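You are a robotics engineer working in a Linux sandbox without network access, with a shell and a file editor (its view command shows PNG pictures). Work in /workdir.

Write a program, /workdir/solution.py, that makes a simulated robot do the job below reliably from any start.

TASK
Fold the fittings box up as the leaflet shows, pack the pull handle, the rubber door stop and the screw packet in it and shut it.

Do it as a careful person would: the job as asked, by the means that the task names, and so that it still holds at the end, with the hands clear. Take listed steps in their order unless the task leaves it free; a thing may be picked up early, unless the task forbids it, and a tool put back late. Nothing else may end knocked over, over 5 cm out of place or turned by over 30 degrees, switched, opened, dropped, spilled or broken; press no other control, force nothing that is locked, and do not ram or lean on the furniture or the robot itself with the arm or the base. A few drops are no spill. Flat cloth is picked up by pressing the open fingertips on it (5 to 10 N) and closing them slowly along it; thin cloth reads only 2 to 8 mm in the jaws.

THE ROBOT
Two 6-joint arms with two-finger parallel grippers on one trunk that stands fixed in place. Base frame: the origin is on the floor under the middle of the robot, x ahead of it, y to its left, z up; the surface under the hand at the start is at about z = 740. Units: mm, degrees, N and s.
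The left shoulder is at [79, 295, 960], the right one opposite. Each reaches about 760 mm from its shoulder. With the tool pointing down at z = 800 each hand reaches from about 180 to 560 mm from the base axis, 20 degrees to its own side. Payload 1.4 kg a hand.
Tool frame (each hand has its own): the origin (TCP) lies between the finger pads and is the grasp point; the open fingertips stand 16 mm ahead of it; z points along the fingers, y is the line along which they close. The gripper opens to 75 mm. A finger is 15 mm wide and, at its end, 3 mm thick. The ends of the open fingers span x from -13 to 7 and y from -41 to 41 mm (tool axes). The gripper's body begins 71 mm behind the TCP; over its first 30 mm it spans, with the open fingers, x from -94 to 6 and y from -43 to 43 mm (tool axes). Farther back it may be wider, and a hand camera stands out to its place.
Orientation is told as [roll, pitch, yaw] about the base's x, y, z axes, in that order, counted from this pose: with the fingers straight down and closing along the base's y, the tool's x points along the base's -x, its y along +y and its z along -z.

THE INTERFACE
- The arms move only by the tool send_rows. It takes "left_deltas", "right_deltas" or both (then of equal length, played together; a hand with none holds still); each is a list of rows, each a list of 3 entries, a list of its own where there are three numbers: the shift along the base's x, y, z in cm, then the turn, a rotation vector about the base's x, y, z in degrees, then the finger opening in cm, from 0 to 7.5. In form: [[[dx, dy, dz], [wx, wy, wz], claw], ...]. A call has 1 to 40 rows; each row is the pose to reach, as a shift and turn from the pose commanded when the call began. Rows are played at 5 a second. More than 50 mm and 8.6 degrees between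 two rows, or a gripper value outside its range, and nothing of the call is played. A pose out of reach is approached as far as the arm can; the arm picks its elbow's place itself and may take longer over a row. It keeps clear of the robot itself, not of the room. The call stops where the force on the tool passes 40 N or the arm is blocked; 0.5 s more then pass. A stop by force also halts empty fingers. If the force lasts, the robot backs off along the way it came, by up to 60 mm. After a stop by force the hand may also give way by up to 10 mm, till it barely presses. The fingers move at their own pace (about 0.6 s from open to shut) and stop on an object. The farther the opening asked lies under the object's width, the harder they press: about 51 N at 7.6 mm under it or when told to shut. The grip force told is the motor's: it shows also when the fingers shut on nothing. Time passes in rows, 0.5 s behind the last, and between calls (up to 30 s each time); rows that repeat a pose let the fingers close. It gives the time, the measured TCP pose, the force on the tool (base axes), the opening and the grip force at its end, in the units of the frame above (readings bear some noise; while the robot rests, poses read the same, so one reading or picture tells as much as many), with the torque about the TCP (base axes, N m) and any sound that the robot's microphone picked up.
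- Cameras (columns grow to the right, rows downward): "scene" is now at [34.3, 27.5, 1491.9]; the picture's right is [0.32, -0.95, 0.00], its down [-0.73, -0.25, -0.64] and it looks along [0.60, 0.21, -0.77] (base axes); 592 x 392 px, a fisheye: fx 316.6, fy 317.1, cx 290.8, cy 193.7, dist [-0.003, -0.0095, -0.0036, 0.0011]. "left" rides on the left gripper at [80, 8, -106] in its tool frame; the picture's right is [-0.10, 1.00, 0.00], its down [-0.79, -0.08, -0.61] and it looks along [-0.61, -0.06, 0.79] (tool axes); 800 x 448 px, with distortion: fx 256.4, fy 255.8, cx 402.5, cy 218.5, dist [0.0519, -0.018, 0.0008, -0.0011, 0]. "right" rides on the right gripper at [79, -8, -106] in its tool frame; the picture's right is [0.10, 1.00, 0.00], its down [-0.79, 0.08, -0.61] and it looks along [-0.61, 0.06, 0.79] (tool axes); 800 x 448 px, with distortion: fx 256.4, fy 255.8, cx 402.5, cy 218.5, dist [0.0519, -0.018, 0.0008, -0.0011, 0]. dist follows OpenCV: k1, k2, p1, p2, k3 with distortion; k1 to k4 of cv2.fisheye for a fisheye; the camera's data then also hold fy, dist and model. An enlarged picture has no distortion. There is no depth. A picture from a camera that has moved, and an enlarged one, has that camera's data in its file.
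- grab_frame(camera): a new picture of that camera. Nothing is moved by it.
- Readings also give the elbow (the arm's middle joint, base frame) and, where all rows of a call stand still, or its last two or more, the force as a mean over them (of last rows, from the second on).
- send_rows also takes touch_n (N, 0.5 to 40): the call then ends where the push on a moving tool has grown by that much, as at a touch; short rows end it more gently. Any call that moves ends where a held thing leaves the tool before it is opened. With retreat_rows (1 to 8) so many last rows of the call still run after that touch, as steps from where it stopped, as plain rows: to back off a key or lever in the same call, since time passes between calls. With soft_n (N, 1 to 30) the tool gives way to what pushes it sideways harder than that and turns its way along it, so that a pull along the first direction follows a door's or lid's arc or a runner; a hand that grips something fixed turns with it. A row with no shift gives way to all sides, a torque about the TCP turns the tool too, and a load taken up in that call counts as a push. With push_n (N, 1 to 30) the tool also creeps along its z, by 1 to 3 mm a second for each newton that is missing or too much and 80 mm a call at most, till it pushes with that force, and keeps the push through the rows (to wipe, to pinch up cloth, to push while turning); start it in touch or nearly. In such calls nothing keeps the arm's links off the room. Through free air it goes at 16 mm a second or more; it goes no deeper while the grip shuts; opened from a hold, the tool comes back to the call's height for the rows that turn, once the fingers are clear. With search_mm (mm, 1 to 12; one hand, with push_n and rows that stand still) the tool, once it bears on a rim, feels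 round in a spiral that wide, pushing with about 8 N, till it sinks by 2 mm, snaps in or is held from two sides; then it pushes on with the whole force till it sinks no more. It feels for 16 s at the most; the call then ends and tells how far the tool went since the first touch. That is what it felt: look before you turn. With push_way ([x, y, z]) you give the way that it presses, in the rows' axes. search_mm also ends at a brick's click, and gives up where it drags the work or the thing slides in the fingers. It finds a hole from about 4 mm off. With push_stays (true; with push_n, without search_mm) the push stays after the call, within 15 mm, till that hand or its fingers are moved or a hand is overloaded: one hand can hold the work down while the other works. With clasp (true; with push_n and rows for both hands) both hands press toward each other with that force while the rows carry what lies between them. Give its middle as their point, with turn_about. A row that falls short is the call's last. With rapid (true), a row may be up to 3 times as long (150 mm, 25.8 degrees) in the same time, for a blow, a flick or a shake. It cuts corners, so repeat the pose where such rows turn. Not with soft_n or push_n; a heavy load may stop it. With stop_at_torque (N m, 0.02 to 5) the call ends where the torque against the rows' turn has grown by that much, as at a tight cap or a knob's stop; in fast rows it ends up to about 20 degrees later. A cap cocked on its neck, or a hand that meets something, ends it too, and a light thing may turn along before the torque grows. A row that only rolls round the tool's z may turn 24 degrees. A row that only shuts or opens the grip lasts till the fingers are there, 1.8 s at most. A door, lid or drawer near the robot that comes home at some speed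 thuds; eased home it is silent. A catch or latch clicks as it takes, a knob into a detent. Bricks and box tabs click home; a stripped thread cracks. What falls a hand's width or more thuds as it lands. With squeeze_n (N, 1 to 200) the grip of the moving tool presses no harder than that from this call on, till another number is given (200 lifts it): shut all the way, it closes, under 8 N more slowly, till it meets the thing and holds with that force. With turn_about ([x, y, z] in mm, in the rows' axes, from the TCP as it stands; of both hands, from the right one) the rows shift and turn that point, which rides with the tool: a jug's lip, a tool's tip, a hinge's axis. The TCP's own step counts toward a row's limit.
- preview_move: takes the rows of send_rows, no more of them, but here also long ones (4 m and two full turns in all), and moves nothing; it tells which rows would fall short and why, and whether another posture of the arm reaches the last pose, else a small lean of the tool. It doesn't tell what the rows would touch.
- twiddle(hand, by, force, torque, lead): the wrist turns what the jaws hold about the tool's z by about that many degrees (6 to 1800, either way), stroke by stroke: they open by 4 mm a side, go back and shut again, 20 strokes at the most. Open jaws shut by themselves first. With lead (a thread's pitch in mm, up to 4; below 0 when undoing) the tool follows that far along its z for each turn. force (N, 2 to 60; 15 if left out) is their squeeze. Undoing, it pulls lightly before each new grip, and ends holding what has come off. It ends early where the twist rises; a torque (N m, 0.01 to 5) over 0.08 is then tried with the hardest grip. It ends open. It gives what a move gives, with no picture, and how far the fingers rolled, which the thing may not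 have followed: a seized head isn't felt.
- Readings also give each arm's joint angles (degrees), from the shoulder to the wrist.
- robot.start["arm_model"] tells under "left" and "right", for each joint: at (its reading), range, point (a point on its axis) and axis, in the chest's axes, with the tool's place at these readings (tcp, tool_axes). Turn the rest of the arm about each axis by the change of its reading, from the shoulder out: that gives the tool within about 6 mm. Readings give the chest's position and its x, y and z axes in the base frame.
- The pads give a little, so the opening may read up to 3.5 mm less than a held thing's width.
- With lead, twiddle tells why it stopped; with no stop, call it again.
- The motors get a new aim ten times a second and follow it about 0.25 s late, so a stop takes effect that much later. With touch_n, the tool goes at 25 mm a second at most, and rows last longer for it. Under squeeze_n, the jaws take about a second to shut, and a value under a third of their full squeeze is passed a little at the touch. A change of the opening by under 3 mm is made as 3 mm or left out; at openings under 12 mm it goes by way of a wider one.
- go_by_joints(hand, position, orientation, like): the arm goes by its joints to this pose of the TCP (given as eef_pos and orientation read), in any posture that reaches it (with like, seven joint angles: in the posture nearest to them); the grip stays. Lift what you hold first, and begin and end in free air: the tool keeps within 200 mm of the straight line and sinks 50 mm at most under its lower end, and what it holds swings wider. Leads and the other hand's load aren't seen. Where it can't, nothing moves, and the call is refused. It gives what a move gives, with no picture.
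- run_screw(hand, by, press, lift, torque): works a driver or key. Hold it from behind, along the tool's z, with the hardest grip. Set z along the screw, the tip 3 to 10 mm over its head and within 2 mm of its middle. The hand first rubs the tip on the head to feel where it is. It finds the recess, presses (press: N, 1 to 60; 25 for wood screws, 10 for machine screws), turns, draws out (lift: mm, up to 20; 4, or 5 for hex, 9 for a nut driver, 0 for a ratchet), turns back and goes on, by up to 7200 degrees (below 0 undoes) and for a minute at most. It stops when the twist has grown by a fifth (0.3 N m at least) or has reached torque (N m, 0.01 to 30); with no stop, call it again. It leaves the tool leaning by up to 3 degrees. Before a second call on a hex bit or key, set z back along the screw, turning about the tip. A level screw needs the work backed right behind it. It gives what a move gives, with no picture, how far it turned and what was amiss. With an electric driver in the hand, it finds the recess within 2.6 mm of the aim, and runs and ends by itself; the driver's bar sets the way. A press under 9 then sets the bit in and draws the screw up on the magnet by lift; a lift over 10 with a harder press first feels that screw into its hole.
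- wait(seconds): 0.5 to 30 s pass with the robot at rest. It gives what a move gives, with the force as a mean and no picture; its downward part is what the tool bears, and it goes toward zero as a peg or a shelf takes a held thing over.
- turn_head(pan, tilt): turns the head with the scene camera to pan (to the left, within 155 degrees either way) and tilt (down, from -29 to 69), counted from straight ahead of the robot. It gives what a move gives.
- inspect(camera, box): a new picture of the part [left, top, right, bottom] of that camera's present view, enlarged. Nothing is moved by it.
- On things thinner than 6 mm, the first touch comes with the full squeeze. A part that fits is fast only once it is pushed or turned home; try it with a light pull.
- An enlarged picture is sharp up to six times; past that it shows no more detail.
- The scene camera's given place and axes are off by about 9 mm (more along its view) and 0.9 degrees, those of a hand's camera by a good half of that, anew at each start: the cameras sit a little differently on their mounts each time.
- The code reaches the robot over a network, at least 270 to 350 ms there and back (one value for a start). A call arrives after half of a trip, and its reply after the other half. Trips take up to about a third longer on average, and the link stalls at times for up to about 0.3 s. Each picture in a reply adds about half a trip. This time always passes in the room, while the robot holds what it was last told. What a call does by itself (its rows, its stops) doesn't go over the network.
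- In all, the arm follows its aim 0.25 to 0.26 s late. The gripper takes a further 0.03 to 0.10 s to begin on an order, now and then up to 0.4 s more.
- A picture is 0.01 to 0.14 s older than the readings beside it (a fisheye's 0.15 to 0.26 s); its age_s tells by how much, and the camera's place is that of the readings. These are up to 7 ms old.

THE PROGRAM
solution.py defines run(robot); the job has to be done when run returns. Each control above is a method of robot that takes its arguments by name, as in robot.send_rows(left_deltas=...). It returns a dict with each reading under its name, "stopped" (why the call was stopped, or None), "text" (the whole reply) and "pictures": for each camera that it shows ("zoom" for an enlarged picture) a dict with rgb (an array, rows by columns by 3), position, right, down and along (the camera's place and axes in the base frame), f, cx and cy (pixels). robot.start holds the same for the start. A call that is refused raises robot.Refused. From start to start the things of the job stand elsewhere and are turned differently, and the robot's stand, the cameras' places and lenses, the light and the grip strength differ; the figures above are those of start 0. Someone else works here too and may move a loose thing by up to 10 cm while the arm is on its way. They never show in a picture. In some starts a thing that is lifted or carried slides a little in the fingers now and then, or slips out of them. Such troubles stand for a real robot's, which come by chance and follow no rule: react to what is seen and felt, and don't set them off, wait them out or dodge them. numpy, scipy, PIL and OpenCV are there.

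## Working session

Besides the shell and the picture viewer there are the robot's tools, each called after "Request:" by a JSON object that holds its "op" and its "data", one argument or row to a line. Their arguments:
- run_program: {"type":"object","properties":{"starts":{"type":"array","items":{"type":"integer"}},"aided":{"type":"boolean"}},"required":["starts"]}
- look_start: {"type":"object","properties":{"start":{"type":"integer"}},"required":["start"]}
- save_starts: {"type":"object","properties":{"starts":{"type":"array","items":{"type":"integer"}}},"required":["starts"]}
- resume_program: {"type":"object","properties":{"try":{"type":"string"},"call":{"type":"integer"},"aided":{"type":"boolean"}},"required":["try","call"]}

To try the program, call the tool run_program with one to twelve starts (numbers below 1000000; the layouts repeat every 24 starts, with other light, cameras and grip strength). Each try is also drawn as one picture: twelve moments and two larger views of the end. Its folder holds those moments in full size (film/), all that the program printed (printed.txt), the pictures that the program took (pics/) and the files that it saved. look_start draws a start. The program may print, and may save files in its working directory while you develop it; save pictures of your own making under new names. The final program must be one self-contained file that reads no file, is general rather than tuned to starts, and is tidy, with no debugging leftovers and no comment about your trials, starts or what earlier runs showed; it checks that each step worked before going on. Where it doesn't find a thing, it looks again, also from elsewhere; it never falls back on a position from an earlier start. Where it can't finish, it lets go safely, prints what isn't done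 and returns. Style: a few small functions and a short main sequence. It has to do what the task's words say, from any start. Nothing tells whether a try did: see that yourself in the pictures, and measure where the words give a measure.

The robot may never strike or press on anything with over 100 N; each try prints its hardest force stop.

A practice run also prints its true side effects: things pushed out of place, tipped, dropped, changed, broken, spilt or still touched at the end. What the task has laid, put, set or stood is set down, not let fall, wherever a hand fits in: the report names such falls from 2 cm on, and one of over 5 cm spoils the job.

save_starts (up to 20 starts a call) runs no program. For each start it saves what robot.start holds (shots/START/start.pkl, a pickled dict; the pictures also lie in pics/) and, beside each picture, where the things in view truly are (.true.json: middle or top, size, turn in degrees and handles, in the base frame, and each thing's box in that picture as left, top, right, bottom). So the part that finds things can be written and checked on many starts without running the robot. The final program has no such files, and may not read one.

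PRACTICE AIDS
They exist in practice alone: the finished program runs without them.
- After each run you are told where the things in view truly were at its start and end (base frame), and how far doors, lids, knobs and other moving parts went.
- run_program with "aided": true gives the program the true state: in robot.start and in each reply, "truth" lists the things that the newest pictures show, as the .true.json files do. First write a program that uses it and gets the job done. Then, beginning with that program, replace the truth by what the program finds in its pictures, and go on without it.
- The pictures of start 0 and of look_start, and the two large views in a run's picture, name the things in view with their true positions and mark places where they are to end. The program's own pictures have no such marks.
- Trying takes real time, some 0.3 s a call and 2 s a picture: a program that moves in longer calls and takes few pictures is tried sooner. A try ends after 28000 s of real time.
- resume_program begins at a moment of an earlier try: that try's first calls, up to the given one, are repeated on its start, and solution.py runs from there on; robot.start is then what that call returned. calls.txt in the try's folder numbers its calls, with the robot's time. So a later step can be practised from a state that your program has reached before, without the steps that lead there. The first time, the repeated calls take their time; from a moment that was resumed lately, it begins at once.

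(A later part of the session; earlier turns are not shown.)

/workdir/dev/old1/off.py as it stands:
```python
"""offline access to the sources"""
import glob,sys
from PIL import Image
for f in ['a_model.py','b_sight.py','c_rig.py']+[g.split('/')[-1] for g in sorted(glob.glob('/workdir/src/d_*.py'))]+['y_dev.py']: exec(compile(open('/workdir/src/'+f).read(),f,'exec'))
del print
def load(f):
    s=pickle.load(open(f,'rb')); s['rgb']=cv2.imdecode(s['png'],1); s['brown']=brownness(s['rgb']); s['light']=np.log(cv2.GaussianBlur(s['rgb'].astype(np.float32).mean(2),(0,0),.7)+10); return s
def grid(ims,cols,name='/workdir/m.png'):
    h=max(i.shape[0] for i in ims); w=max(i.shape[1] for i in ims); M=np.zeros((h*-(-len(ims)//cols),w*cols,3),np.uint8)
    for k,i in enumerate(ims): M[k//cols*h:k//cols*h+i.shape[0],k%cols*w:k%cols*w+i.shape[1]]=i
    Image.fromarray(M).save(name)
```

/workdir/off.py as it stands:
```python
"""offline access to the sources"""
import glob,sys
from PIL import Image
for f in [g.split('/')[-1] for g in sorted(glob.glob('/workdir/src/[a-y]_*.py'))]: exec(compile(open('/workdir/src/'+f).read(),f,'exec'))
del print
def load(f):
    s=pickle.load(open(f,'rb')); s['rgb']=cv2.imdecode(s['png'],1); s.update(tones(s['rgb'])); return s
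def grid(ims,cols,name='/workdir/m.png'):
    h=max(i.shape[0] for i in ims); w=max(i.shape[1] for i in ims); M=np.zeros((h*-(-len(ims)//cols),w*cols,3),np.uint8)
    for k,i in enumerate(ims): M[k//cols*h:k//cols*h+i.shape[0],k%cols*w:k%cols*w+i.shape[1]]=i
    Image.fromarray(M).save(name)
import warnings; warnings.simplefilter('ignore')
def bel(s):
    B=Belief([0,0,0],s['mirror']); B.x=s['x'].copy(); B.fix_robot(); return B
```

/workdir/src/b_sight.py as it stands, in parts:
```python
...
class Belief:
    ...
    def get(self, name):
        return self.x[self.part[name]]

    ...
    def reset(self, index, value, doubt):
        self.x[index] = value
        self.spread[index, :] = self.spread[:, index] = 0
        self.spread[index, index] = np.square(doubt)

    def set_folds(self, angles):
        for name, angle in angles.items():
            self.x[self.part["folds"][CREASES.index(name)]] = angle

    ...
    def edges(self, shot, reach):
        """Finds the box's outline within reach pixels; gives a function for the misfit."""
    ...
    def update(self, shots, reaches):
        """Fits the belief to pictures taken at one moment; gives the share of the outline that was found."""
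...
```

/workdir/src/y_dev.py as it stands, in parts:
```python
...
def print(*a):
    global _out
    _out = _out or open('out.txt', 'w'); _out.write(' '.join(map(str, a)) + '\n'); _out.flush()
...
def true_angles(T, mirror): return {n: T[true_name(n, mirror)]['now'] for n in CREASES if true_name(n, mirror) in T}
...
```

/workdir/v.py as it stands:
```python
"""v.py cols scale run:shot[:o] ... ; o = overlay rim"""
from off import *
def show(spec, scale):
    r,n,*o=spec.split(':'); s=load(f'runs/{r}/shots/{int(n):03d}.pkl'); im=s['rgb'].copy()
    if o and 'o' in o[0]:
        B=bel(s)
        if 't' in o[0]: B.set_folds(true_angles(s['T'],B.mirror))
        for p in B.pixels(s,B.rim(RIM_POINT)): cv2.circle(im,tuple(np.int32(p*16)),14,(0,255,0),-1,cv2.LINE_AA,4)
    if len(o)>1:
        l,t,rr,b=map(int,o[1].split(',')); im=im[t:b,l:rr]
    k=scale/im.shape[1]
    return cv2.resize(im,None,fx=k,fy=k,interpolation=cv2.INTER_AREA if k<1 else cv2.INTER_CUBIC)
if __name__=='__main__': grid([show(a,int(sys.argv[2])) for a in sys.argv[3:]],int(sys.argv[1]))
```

View /workdir/m.png

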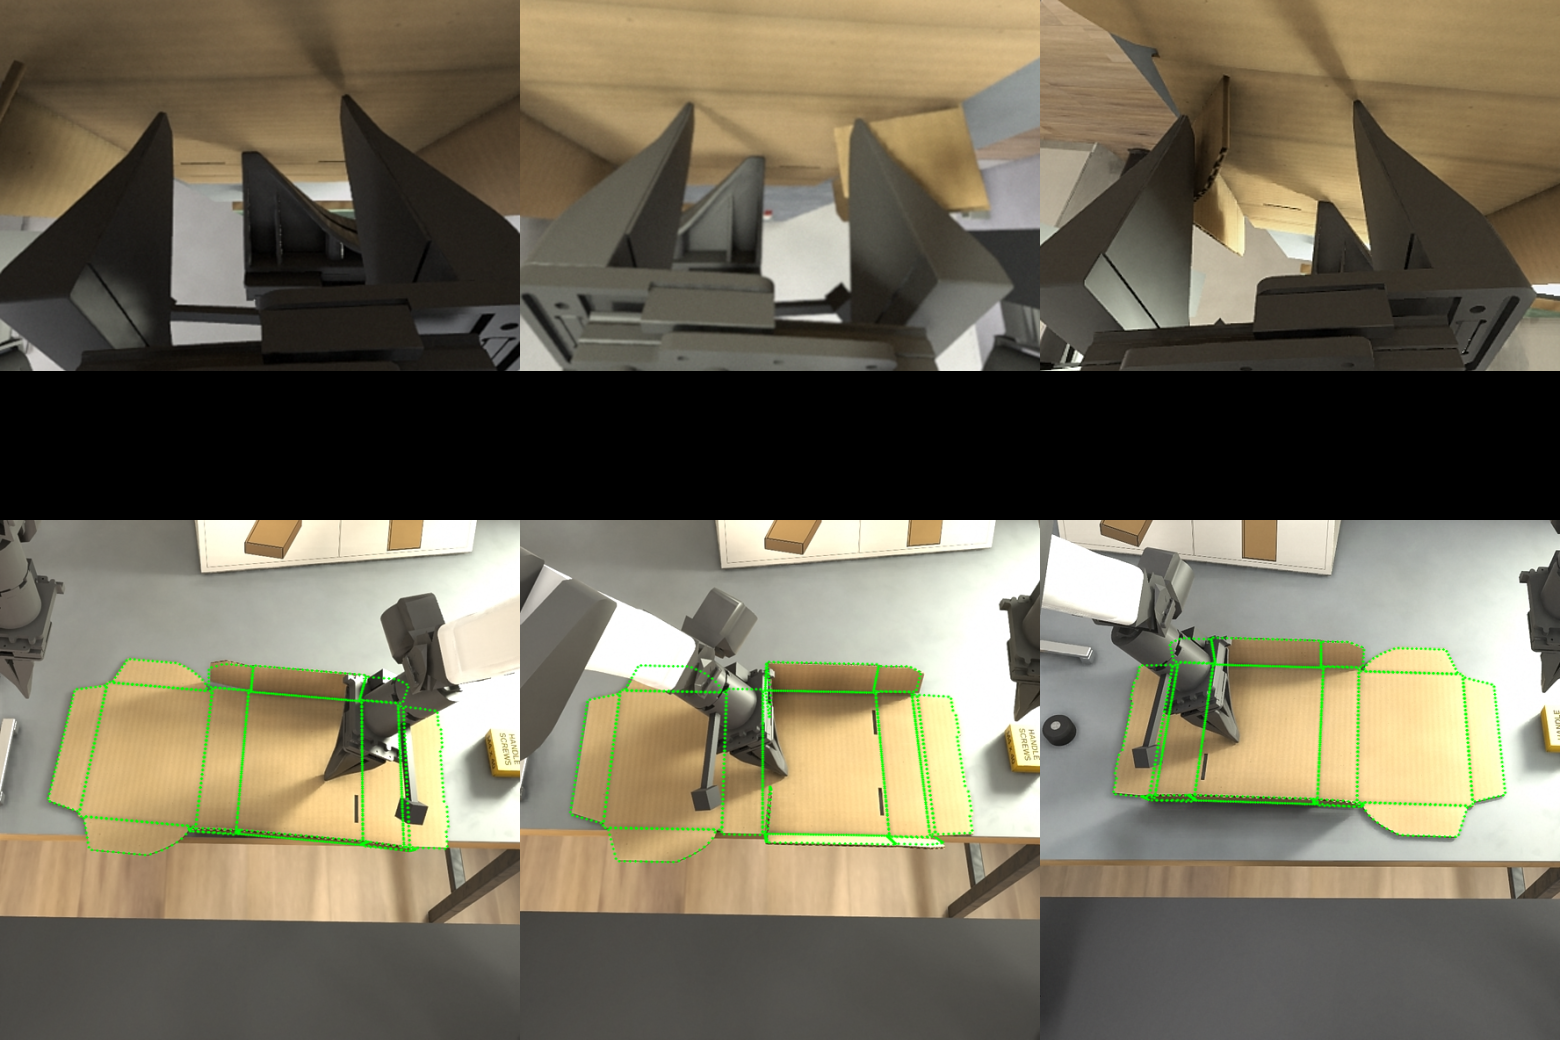

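```bash
cd /workdir && sed -n '/CHECKPOINT fold_front_ears/,/T 169/p' runs/053_start18/out.txt | cut -c1-150; grep -n "inner\|-178" dev/old1/e9.py; sed -n '/^def bend/,/^def sweep/p' dev/old1/d_fold.py; grep -n -B12 -A12 "inner=" runs/051_start18/out.txt | head -50 | cut -c1-130; python3 v.py 3 520 053_start18:149:n:200,100,620,400 053_start18:155:n:200,100,620,400 053_start18:158:n:200,100,620,400
```

```text
CHECKPOINT fold_front_ears 140 t=359
141 r at=-25 48 13 o=180 0 -30 d=-3 -1 1 f=0 0 0 F=-1 -1 -1 g=0
142 r at=-25 48 3 o=180 0 -30 d=-4 4 -5 f=0 0 -22 F=3 0 -25 g=0
143 l at=-25 -121 13 o=180 0 2 d=0 2 0 f=0 0 0 F=-1 0 -2 g=66
144 l at=-25 -121 3 o=180 0 2 d=-4 4 -5 f=0 4 -23 F=-1 0 -23 g=56
145 l at=-25 -125 3 o=180 0 -38 d=-3 -4 1 f=0 1 -15 F=10 7 -19 g=36
146 l at=-25 -121 48 o=180 0 0 d=-2 -1 -1 f=0 0 0 F=-5 0 1 g=64
147 l at=-20 -188 2 o=180 0 35 d=-2 0 0 f=0 0 0 F=-1 0 -1 g=70
148 l at=-20 -42 37 o=180 0 0 d=-3 -26 18 f=0 -1 -2 F=0 1 -12 g=70
   T 149 front=94 top=9 inner=9 ffe=111 nfe=104 
150 l at=-20 -111 140 o=180 0 0 d=1 -3 1 f=0 0 0 F=0 -1 2 g=70
151 l at=0 -205 115 o=180 0 0 d=-1 0 -1 f=0 0 0 F=0 -1 -1 g=70
   T 152 front=50 top=7 ffe=90 nfe=90 | saw front=48 top=12(7) inner=8 fit 0.93 err [-11.7  -0.2   0.4]
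153 l at=-10 -145 59 o=180 0 0 d=-2 0 0 f=0 0 0 F=0 0 -2 g=63
154 l at=-10 -43 37 o=180 0 0 d=2 3 23 f=0 -1 -2 F=1 1 -15 g=63
   T 155 front=96 top=45 inner=26 ffe=118 ns=77 nfe=118 
156 l at=-10 -62 32 o=180 0 0 d=2 1 25 f=0 0 -2 F=5 4 -17 g=48
157 l at=-10 -71 13 o=180 0 0 d=2 14 42 f=0 0 0 F=-1 -3 -16 g=36
   T 158 top=48 inner=30 fs=79 ffe=120 ns=78 nfe=122 
159 l at=-10 -71 13 o=180 0 0 d=2 18 39 f=0 0 0 F=2 -2 -22 g=0
160 l at=-10 -71 13 o=180 0 -10 d=4 17 39 f=0 0 -6 F=3 -1 -26 g=0
161 l at=-10 -71 13 o=180 0 0 d=2 2 40 f=0 0 0 F=-1 1 -15 g=36
162 l at=-10 -71 13 o=180 0 0 d=3 12 38 f=0 0 0 F=3 3 -22 g=0
163 l at=-10 -71 13 o=180 0 -10 d=4 12 37 f=0 0 -6 F=2 0 -25 g=0
164 l at=-10 -71 13 o=180 0 0 d=3 -4 39 f=0 0 0 F=-2 1 -17 g=36
165 l at=-10 -71 13 o=180 0 0 d=3 11 37 f=0 0 0 F=1 3 -23 g=0
166 l at=-10 -71 13 o=180 0 -10 d=4 11 37 f=0 0 -6 F=2 0 -25 g=0
167 l at=-10 -71 13 o=180 0 0 d=3 -5 38 f=0 0 0 F=-2 2 -16 g=36
168 l at=0 -205 115 o=180 0 0 d=0 1 0 f=0 0 0 F=0 -1 2 g=36
   T 169 front=54 top=40 inner=14 ffe=90 ns=76 nfe=90 | saw front=56 top=30(40) inner=20(14) fit 0.83 err [-11.   -0.2   0.4]
18:    start_fold(rig, F, (-25, -178), -Y, 50, 180, (0, 0), 38); need(rig, F)
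19:    bend(rig, F, 'inner', (-20, -178), between(FRONT, (0, 5, 5), (45, 12, 20), (85, 25, 28), (90, 62, 62)), 2, 180, (0, 0), 35); need(rig, F, front=30)
def bend(rig, hand, name, edge, poses, force, head, lean, wedge=2):
    """Takes a panel's raised edge with the inside of the outer finger and carries it through these folds."""
    way, path = PANELS[name][2], []
    for share, angles in zip(np.linspace(0, 1, len(poses)), poses):
        at, frame = on_panel(name, [*edge, 0], angles)
        tilt = -wedge * max(0, 1 - 2.5 * share)
        pose, finger = rolled(head, lean, way, tilt), turn(np.cross(way, Z) * tilt) @ Z
        at = at - 2 * frame @ way - 10 * (finger if frame[:, 2] @ finger > 0 else frame @ way)
        path.append(key([*at[:2], max(at[2], 2)], *pose, force=frame[:, 2] * force * (0.25 + 0.75 * share)))
    at = path[0][AT] + (11 + wedge / 5) * way
    rig.move({hand: [key(at + 35 * Z, path[0][HEAD], path[0][LEAN], 70, outer_pad(head, way, 70)), key(at)]})
    rig.move({hand: path}, 14, hold=1)
    rig.insist(hand, unit(path[-1][FORCE]), 2 * force)
    truth(rig, hand)
    back = [key(waypoint[AT] + 2 * Z) for waypoint in path[-2:len(path) * 2 // 5 - 1:-1]]
    rig.move({hand: back + [key(back[-1][AT] + 10 * way), key(back[-1][AT] + 10 * way + 55 * Z)]}, 14)


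def sweep(name, first, last):
1-209 l at=0 -75 63 o=92 0 48 d=-1 1 -1 f=0 0 0 F=0 0 -2 g=60
2-210 l at=0 -75 53 o=92 0 48 d=-2 -1 -2 f=0 0 -14 F=2 -1 -14 g=60
3-211 r at=-10 28 86 o=180 0 -45 d=-1 0 3 f=0 -1 0 F=4 -4 -2 g=72
4:   T 213  front=90 top=82 inner=98 back=90 lid=49 flap=55 fs=90 fbe=92 fw=93 ns=90 nbe=90 nw=91 x=387 y=107
5-CHECKPOINT shut 213
6-214 l at=-10 -59 144 o=180 0 45 d=-3 0 1 f=0 0 0 F=-5 2 0 g=0
7-   T 216  nfe=90 y=110
8-217 l at=-10 -76 114 o=180 0 45 d=-3 1 2 f=0 0 0 F=0 -2 -3 g=0
9-217 r at=-10 26 84 o=180 0 -43 d=1 -2 3 f=0 -1 0 F=4 -3 -1 g=72
10-   T 219  lid=58 flap=58
11-220 l at=-10 -75 99 o=180 0 45 d=-3 0 -1 f=0 1 -1 F=-1 2 -2 g=0
12-220 r at=-10 24 81 o=180 0 -41 d=0 -4 3 f=0 -2 0 F=3 -4 -1 g=72
13-   T 222  lid=64 flap=64 y=106
14-223 l at=-10 -72 85 o=180 0 45 d=-3 -2 -2 f=0 2 -1 F=1 4 -3 g=0
15-223 r at=-10 23 78 o=180 0 -39 d=0 -3 4 f=0 -3 0 F=5 -5 -2 g=72
16-   T 225  back=87 lid=73 flap=71
```

View /workdir/m.png

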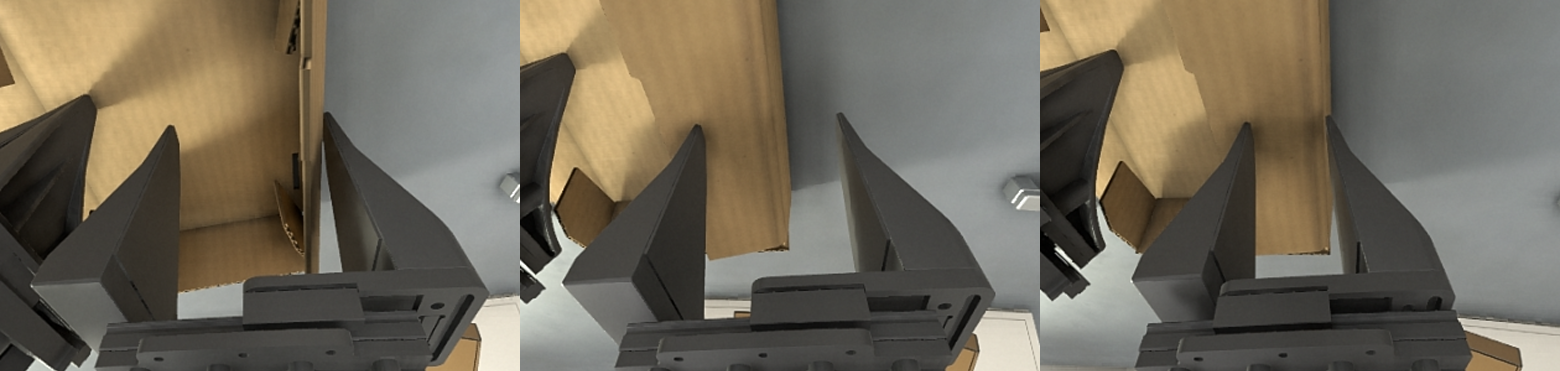

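```bash
cd /workdir && grep -l "at=-20 -42 37" runs/0[345]*/out.txt | tr '\n' ' '; for f in $(grep -l "at=-20 -42 37" runs/0[34]*/out.txt | tail -4); do echo "== $f"; grep -o " [fn]s=[0-9]*" $f | head -0; grep -B9 -A16 "at=-20 -42 37" $f | cut -c1-130 | head -28; done; cat dev/old1/e9.py | head -30
```

```text
runs/035_start18/out.txt runs/053_start18/out.txt == runs/035_start18/out.txt
97 r at=-25 48 13 o=180 0 -30 d=-3 0 -1 f=0 0 0 F=1 0 -1 g=0
98 r at=-25 48 3 o=180 0 -30 d=-8 5 -6 f=0 0 -22 F=2 -1 -27 g=0
99 l at=-25 -121 13 o=180 0 2 d=-2 0 0 f=0 0 0 F=-1 2 -1 g=65
100 l at=-25 -121 3 o=180 0 2 d=-4 1 -6 f=0 4 -23 F=0 1 -24 g=59
101 l at=-25 -125 3 o=180 0 -38 d=-5 -1 -3 f=0 1 -15 F=3 5 -16 g=48
   T 102 -2 gap 58.6 48.3 [385.  97.  -1.] tilt 0 top=24 inner=19 fs=75 ffe=73 fbe=72 ns=86 nfe=75 nbe=77
103 l at=-25 -121 48 o=180 0 0 d=-1 0 0 f=0 0 0 F=-4 -1 1 g=65
   T 104  [385.  97.  -1.] tilt 0 top=7 inner=4 fs=75 ffe=70 fbe=72 ns=86 nfe=75 nbe=77
105 l at=-20 -188 2 o=180 0 35 d=-2 0 0 f=0 0 0 F=0 0 -2 g=70
106 l at=-20 -42 37 o=180 0 0 d=-3 -9 10 f=0 -1 -2 F=0 -2 -10 g=70
107 l at=-20 -42 37 o=180 0 0 d=-3 -8 6 f=0 -2 -3 F=4 2 -8 g=70
   T 108  [385.  97.  -1.] tilt 0 front=87 top=75 inner=49 fs=87 ffe=90 fbe=72 ns=87 nfe=90 nbe=77
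109 l at=-20 -111 140 o=180 0 0 d=2 -1 0 f=0 0 0 F=1 0 3 g=70
   T 110  [385.  97.  -1.] tilt 0 front=46 top=38 inner=25 fs=86 ffe=83 fbe=72 ns=88 nfe=84 nbe=77
CHECKPOINT front 110
111 l at=-15 -121 65 o=180 0 0 d=-1 -2 -1 f=0 0 0 F=-1 0 -1 g=52
112 l at=-15 -48 73 o=180 0 0 d=0 6 -2 f=0 1 -2 F=5 3 -1 g=52
   T 113  [385.  98.  -1.] tilt 0 front=82 top=49 inner=29 fs=84 ffe=88 fbe=72 ns=87 nfe=89 nbe=77
114 l at=-15 -44 37 o=180 0 0 d=-1 5 4 f=0 -1 -2 F=0 -2 -6 g=49
   T 115  [385.  98.  -1.] tilt 0 front=81 top=70 inner=47 fs=88 ffe=89 fbe=72 ns=88 nfe=89 nbe=77
116 l at=-15 -62 34 o=180 0 0 d=0 1 4 f=0 0 -2 F=3 3 -5 g=33
   T 117  [385.  98.  -1.] tilt 0 front=90 top=74 inner=46 fs=88 ffe=91 fbe=72 ns=88 nfe=91 nbe=77
NOTE 118 ['stopped in row 2 (left hand): the held thing left the tool; the commanded pose is now the measured one']
119 r at=-25 48 3 o=180 0 -30 d=-7 4 -7 f=0 0 -22 F=4 -3 -26 g=0
119 l at=-15 -65 27 o=180 0 1 d=-1 0 7 f=0 0 0 F=0 0 -2 g=25
   T 120  [385.  98.  -1.] tilt 0 front=90 top=92 inner=46 fs=89 ffe=90 fbe=72 ns=89 nfe=90 nbe=77
NOTE 121 ['stopped in row 2 (left hand): the held thing left the tool; the commanded pose is now the measured one']
def sides(rig, F, L):
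    hold(rig, L, (-15, 55), -38)
    for n, s, lean in (('far side', 1, (0, 20)), ('near side', -1, (0, 5))):
        start_fold(rig, F, (s * 150.5, -50), s * X, 49, 270, lean); need(rig, F, **{short(n): 12})
        bend(rig, F, n, (s * 150.5, -50), sweep(n, 22, 148), 7, 270, lean); need(rig, F, **{short(n): 60})
def ears(rig, F, L):
    for n in ('near', 'far'):
        fold_ear(rig, F, n + ' front ear', 110, 12); need(rig, F, **{n[0] + 'fe': 50})
    withdraw(rig, F, key((0, -120, 110), 180, (0, 30)))
    withdraw(rig, L, key((0, 140, 110), 180, (0, -20)))
    hold(rig, F, (-15, -10), 28, 12)
    for n in ('near', 'far'):
        fold_ear(rig, L, n + ' back ear', 238, -20); need(rig, L, **{n[0] + 'be': 50})
    withdraw(rig, L, key((0, 140, 110), 180, (0, -20)))
    withdraw(rig, F, key((0, -180, 110), 180, (0, 0))); truth(rig, 'scene', adopt=True)
def front(rig, F, L):
    hold(rig, L, (-25, 48), -30)
    start_fold(rig, F, (-25, -178), -Y, 50, 180, (0, 0), 38); need(rig, F)
    bend(rig, F, 'inner', (-20, -178), between(FRONT, (0, 5, 5), (45, 12, 20), (85, 25, 28), (90, 62, 62)), 2, 180, (0, 0), 35); need(rig, F, front=30)
def over(rig, F, L):
    roll_over(rig, F); truth(rig, F, 'scene', adopt=True)
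def wings(rig, F, L):
    withdraw(rig, L, key((0, 260, 110), 120, (0, -20)))
    hold(rig, F, (-15, 136), 25)
    for n, s in (('far wing', 1), ('near wing', -1)):
        start_fold(rig, L, (s * 138, 228), s * X, 41, 90, (0, -20)); need(rig, L, **{short(n): 12})
        bend(rig, L, n, (s * 138, 228), sweep(n, 22, 162), 7, 90, (0, -20)); need(rig, L, **{short(n): 60})
def pinch(rig, F, L):
    withdraw(rig, F); hold(rig, F, (-15, -12), 32)
    for n in ('near', 'far'):
```

```bash
cd /workdir && for f in $(grep -l "top=" runs/0[234]*/out.txt); do echo "== $f $(grep -c click $f)"; grep "top=" $f | sed 's/.*tilt [-0-9.]* //' | sed -E 's/ (back|lid|flap|fbe|nbe|fw|nw)=[-0-9]*//g; s/front=/f/; s/top=/t/; s/inner=/i/; s/=//g' | uniq | head -5 | tr '\n' ';' | cut -c1-260; echo; done | tail -40; grep "s=" runs/035_start18/out.txt | head -14 | sed 's/.*tilt [-0-9.]* //' | tr '\n' ';'
```

```text
== runs/037_start18/out.txt 0
f82 t71 i47 fs88 ffe89 ns88 nfe89;f89 t76 i46 fs88 ffe90 ns88 nfe90;f90 t97 i48 fs90 ffe90 ns90 nfe90;f89 t96 i49 fs90 ffe90 ns90 nfe90;f89 t96 i63 fs90 ffe90 ns90 nfe90;

== runs/038_start18/out.txt 0
f90 t70 i108 fs88 ffe90 ns90 nfe90;t70 i106 fs88 ns90;t70 i105 fs88 ns90;

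== runs/039_start18/out.txt 1
f90 t70 i110 fs88 ns90 nfe90;f90 t71 i110 fs88 ns90 nfe90;f90 t71 i109 fs88 ns90 nfe90;f90 t80 i101 fs89 ns90 nfe90;f90 t81 i99 fs89 ns90 nfe90;

== runs/040_start18/out.txt 1
f82 t70 i47 fs88 ffe89 ns88 nfe89;f88 t94 i47 fs90 ffe90 ns90 nfe90;f89 t87 i76 fs89 ffe90 ns90 nfe90;f90 t82 i81 fs89 ffe90 ns90 nfe90;f90 t70 i110 fs88 ffe90 ns90 nfe90;

== runs/041_start18/out.txt 0
   T 179  t79 ffe90;

== runs/042_start18/out.txt 0
   T 175  f90 t80 i100 fs89 ns90 nfe90 x393 y107 yaw3;

== runs/043_start18/out.txt 0
   T 201  f90 t80 i99 fs89 ns89 x394 y114;

== runs/044_start18/out.txt 0
   T 202  f90 t80 i99 fs89 ns89 x394 y114;   T 229  t92 i87;

== runs/045_start18/out.txt 0
   T 160  f90 t79 i100 fs89 ffe90 ns90 nfe90 x385 y98;   T 195  t95 y100 yaw-2;

== runs/046_start18/out.txt 0
   T 160  t80 i99 fs89 ffe90 ns90 nfe90 x386 y99;   T 190  f89 t86 i93 y101;

== runs/047_start18/out.txt 0
   T 190  f90 t81 i98 fs90 ns90 x386 y100;

== runs/048_start18/out.txt 0
   T 213  f90 t82 i98 fs90 ns90 x387 y107;

== runs/049_start18/out.txt 0
   T 213  f90 t82 i98 fs90 ns90 x386 y100;

fs=86 fbe=-11 ns=85 nfe=141 nbe=-45;fs=86 fbe=-11 ns=85 nfe=75 nbe=-45;fs=73 ffe=144 fbe=-11 ns=85 nfe=75 nbe=-45;fs=74 ffe=77 ns=85 nfe=75 nbe=-45;fs=75 ffe=78 ns=86 nfe=75 nbe=144;fs=75 ffe=78 ns=86 nfe=75 nbe=77;fs=75 ffe=77 fbe=135 ns=86 nfe=75 nbe=77;fs=75 ffe=77 fbe=72 ns=86 nfe=75 nbe=77;top=24 inner=19 fs=75 ffe=73 fbe=72 ns=86 nfe=75 nbe=77;top=7 inner=4 fs=75 ffe=70 fbe=72 ns=86 nfe=75 nbe=77;front=87 top=75 inner=49 fs=87 ffe=90 fbe=72 ns=87 nfe=90 nbe=77;front=46 top=38 inner=25 fs=86 ffe=83 fbe=72 ns=88 nfe=84 nbe=77;front=82 top=49 inner=29 fs=84 ffe=88 fbe=72 ns=87 nfe=89 nbe=77;front=81 top=70 inner=47 fs=88 ffe=89 fbe=72 ns=88 nfe=89 nbe=77;
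```

```bash
cd /workdir && for f in runs/0[0-4]*/out.txt; do r=$(grep -A6 -E "[fn]s=1[3-9][0-9]" $f | grep " T " | sed 's/.*tilt [-0-9.]* //; s/=//g' | uniq | head -4 | tr '\n' ';' | cut -c1-200); [ -n "$r" ] && echo "${f:5:11} $r"; done; for f in runs/03[1-4]*/out.txt; do grep -B3 -E "[fn]s=1[3-9][0-9]" $f | head -9| cut -c1-120; done; grep -B3 -E "[fn]s=1[3-9][0-9]" runs/053_start{1,18}/out.txt -h | cut -c1-100
```

```text
018_start18 ns141 nfe-13 nbe-13;ns79 nfe-1 nbe-1;
021_start18 fs142 ffe-17 fbe-17;fs81 ffe-4 fbe-4;
023_start18 fs138 ffe-7 fbe-7;fs79 ffe-1 fbe-1;fs79 fbe-1;
025_start18 fs138 ffe-7 fbe-7;fs80 ffe-1 fbe-1;
027_start18 fs136 ffe-4 fbe-4;fs76 ffe-1 fbe-1;fs76 fbe-1 ns5;fs76 fbe-1 ns54;
029_start18 fs140 ffe-10 fbe-10;fs78;fs78 ns6;fs78 ns53;
031_start18 fs136 ffe-4 fbe-4;fs144 ffe-19 fbe-19;fs146 ffe-26 fbe-25;fs146 ffe-26 fbe-26;
033_start18 fs86 ns152 nfe-50 nbe-55;fs86 fbe-11 ns96 nfe-30 nbe-45;
   T 34  [383.  96.  -1.] tilt 0 fs=24
35 l at=158 -50 8 o=270 0 20 d=-1 0 -1 f=0 0 0 F=1 -1 -2 g=70
36 l at=70 -50 21 o=270 0 20 d=6 -1 5 f=-3 0 -6 F=-7 0 -5 g=70
   T 37  [383.  96.  -1.] tilt 0 fs=136 ffe=-4 fbe=-4
38 l at=70 -50 21 o=270 0 20 d=0 1 -1 f=-4 0 -14 F=-2 2 -15 g=70
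   T 39 14 [383.  96.  -1.] tilt 0 fs=144 ffe=-19 fbe=-19
40 l at=70 -50 21 o=270 0 20 d=-3 1 -3 f=-6 0 -20 F=-8 -3 -12 g=70
   T 41 20 [383.  96.  -1.] tilt 0 fs=146 ffe=-26 fbe=-25
42 l at=69 -48 21 o=270 0 20 d=-1 0 -1 f=-8 0 -26 F=-5 -1 -10 g=71
   T 72  [392.  91.  -3.] tilt 0 fs=86 ns=152 nfe=-50 nbe=-55
81 r at=71 -50 22 o=270 0 20 d=12 -1 7 f=-4 0 -6 F=-9 -1 -4 g=70
82 r at=71 -50 22 o=270 0 20 d=9 -1 4 f=-5 0 -8 F=-3 2 -10 g=70
83 r at=71 -50 22 o=270 0 20 d=4 -2 1 f=-7 0 -11 F=-8 1 -12 g=71
   T 84 fs=131 fbe=-30 y=-87 yaw=0 
--
91 r at=-94 -50 48 o=270 0 5 d=0 -1 0 f=0 0 0 F=-3 -1 1 g=64
92 r at=-157 -50 8 o=270 2 5 d=0 0 0 f=0 0 0 F=-1 0 -2 g=71
93 r at=-71 -50 22 o=270 0 5 d=-1 2 2 f=4 0 -6 F=8 2 -11 g=71
   T 94 ns=141 nfe=-12 nbe=-12 
--
69 l at=157 -50 8 o=270 -2 20 d=-2 -1 -3 f=0 0 0 F=-1 -1 -2 g=70
70 l at=71 -50 22 o=270 0 20 d=4 -1 3 f=-4 0 -6 F=-7 1 -6 g=70
71 l at=71 -50 22 o=270 0 20 d=1 0 0 f=-5 0 -7 F=-6 1 -8 g=71
   T 72 fs=140 ffe=-10 fbe=-10 
--
79 l at=-94 -50 48 o=270 0 5 d=-1 -1 0 f=0 0 0 F=-4 -2 2 g=64
80 l at=-157 -50 8 o=270 2 5 d=-3 -1 -1 f=0 0 0 F=0 0 -3 g=70
81 l at=-71 -50 22 o=270 0 5 d=0 1 2 f=4 0 -6 F=8 2 -10 g=71
   T 82 ffe=-1 ns=142 nfe=-15 nbe=-15 
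```

```bash
cd /workdir && cat > t6.py <<'EOF'
from off import *
rng=np.random.default_rng(0)
for r,ns in (('053_start5',(97,120,131,142,158,162)),('053_start1',(101,112)),('053_start18',(89,128,152,169))):
  for n in ns:
    s=load(f'runs/{r}/shots/{n:03d}.pkl'); B=bel(s); B.set_folds(true_angles(s['T'],B.mirror)); p0=B.get('place').copy()
    def fit(p):
        B.reset(B.part['place'],p,(15,15,4)); sh=B.update([s],(24,12,6,3)); return sh,B.get('place').copy()
    sh,p=fit(p0); sought=s['sought']; out=[]
    for k in range(14):
        a=rng.uniform(0,6.3); d=rng.uniform(10,70); h,q=fit(p+[d*np.cos(a)*(k%2),d*np.sin(a),0])
        e=np.linalg.norm((q-p)[:2])
        if e>2.5: out.append(f'{h:.2f}@{e:.0f}')
    print(r,n,f'{sh:.2f}',sought,s['rgb'].shape,sorted(out)[::-1])
EOF
python3 t6.py; grep -A4 "PICK 62" runs/053_start3/out.txt | cut -c1-100; grep -A4 "PICK 34" runs/053_start18/out.txt | cut -c1-100
```

```text
053_start5 97 0.52 247 (592, 592, 3) ['0.28@69', '0.20@43', '0.10@63', '0.03@57']
053_start5 120 0.52 232 (592, 592, 3) ['0.20@22', '0.19@26', '0.16@46', '0.12@38']
053_start5 131 0.46 240 (592, 592, 3) ['0.16@51', '0.11@73', '0.11@42', '0.11@41', '0.10@45', '0.07@96']
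053_start5 142 0.53 237 (592, 592, 3) ['0.15@33', '0.14@44', '0.13@74', '0.12@43', '0.11@45', '0.10@72', '0.09@71', '0.08@74', '0.07@60']
053_start5 158 0.48 207 (592, 592, 3) ['0.22@69', '0.22@69', '0.22@69', '0.17@55', '0.12@40']
053_start5 162 0.62 281 (592, 592, 3) ['0.14@25', '0.12@84', '0.12@44']
053_start1 101 0.87 250 (592, 592, 3) ['0.40@40', '0.06@66', '0.05@72', '0.03@56']
053_start1 112 0.82 243 (592, 592, 3) []
053_start18 89 0.99 252 (592, 592, 3) ['0.54@7', '0.53@7', '0.40@9', '0.31@45', '0.30@44', '0.25@63', '0.14@78']
053_start18 128 0.93 210 (592, 592, 3) ['0.39@65', '0.39@65', '0.18@65', '0.12@42']
053_start18 152 0.97 191 (592, 592, 3) ['0.34@69', '0.26@70', '0.18@42', '0.17@69']
053_start18 169 0.95 231 (592, 592, 3) ['0.41@31', '0.32@31', '0.32@31', '0.32@31']
PICK 62 screw packet cost 70 pitch 50 gap 59
NOTE 63 ["right hand out of reach, approached as far as the arm can: row 17 (row 17: the arm would m
64 r at=-147 293 56 o=191 49 10 d=2 -1 27 f=0 0 0 F=0 1 1 g=59
NOTE 65 ["right hand out of reach, approached as far as the arm can: row 3 (row 3: the arm would mee
66 r at=0 335 115 o=192 0 0 d=2 1 -2 f=0 0 0 F=7 3 2 g=59
PICK 34 rubber door stop cost 65 pitch 50 gap 36
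35 l at=-35 -234 56 o=176 50 -4 d=-4 -1 -3 f=0 0 0 F=-1 -1 -2 g=36
36 l at=-35 -234 1 o=176 50 -4 d=-1 1 2 f=0 0 0 F=5 0 -8 g=36
37 l at=-35 -234 1 o=176 50 -4 d=-1 6 2 f=0 0 0 F=10 -5 -14 g=51
38 l at=-35 -234 85 o=176 50 -4 d=2 -1 1 f=0 0 0 F=0 0 4 g=52
```

```bash
cd /workdir && cat > t7.py <<'EOF'
from off import *
ims=[]
for r,n in (('053_start5',131),('053_start5',158)):
    s=load(f'runs/{r}/shots/{n:03d}.pkl'); B=bel(s); B.set_folds(true_angles(s['T'],B.mirror))
    B.reset(B.part['place'],B.get('place'),(15,15,4)); B.update([s],(24,12,6,3))
    f=B.edges(s,3); c=dict(zip(f.__code__.co_freevars,[x.cell_contents for x in f.__closure__])); res=f()
    im=cv2.resize(s['rgb'],None,fx=2,fy=2,interpolation=cv2.INTER_CUBIC)
    for p,e in zip(c['found'],res): cv2.circle(im,tuple(np.int32(p*2+1)),2,(0,255,0) if abs(e)<1.5 else (255,0,0),-1)
    print(s['sought'],len(res),(abs(res)<1.5).sum())
    ims.append(im[280:820,60:1100])
grid(ims,1)
EOF
python3 t7.py
```

```text
240 132 111
207 121 100
```

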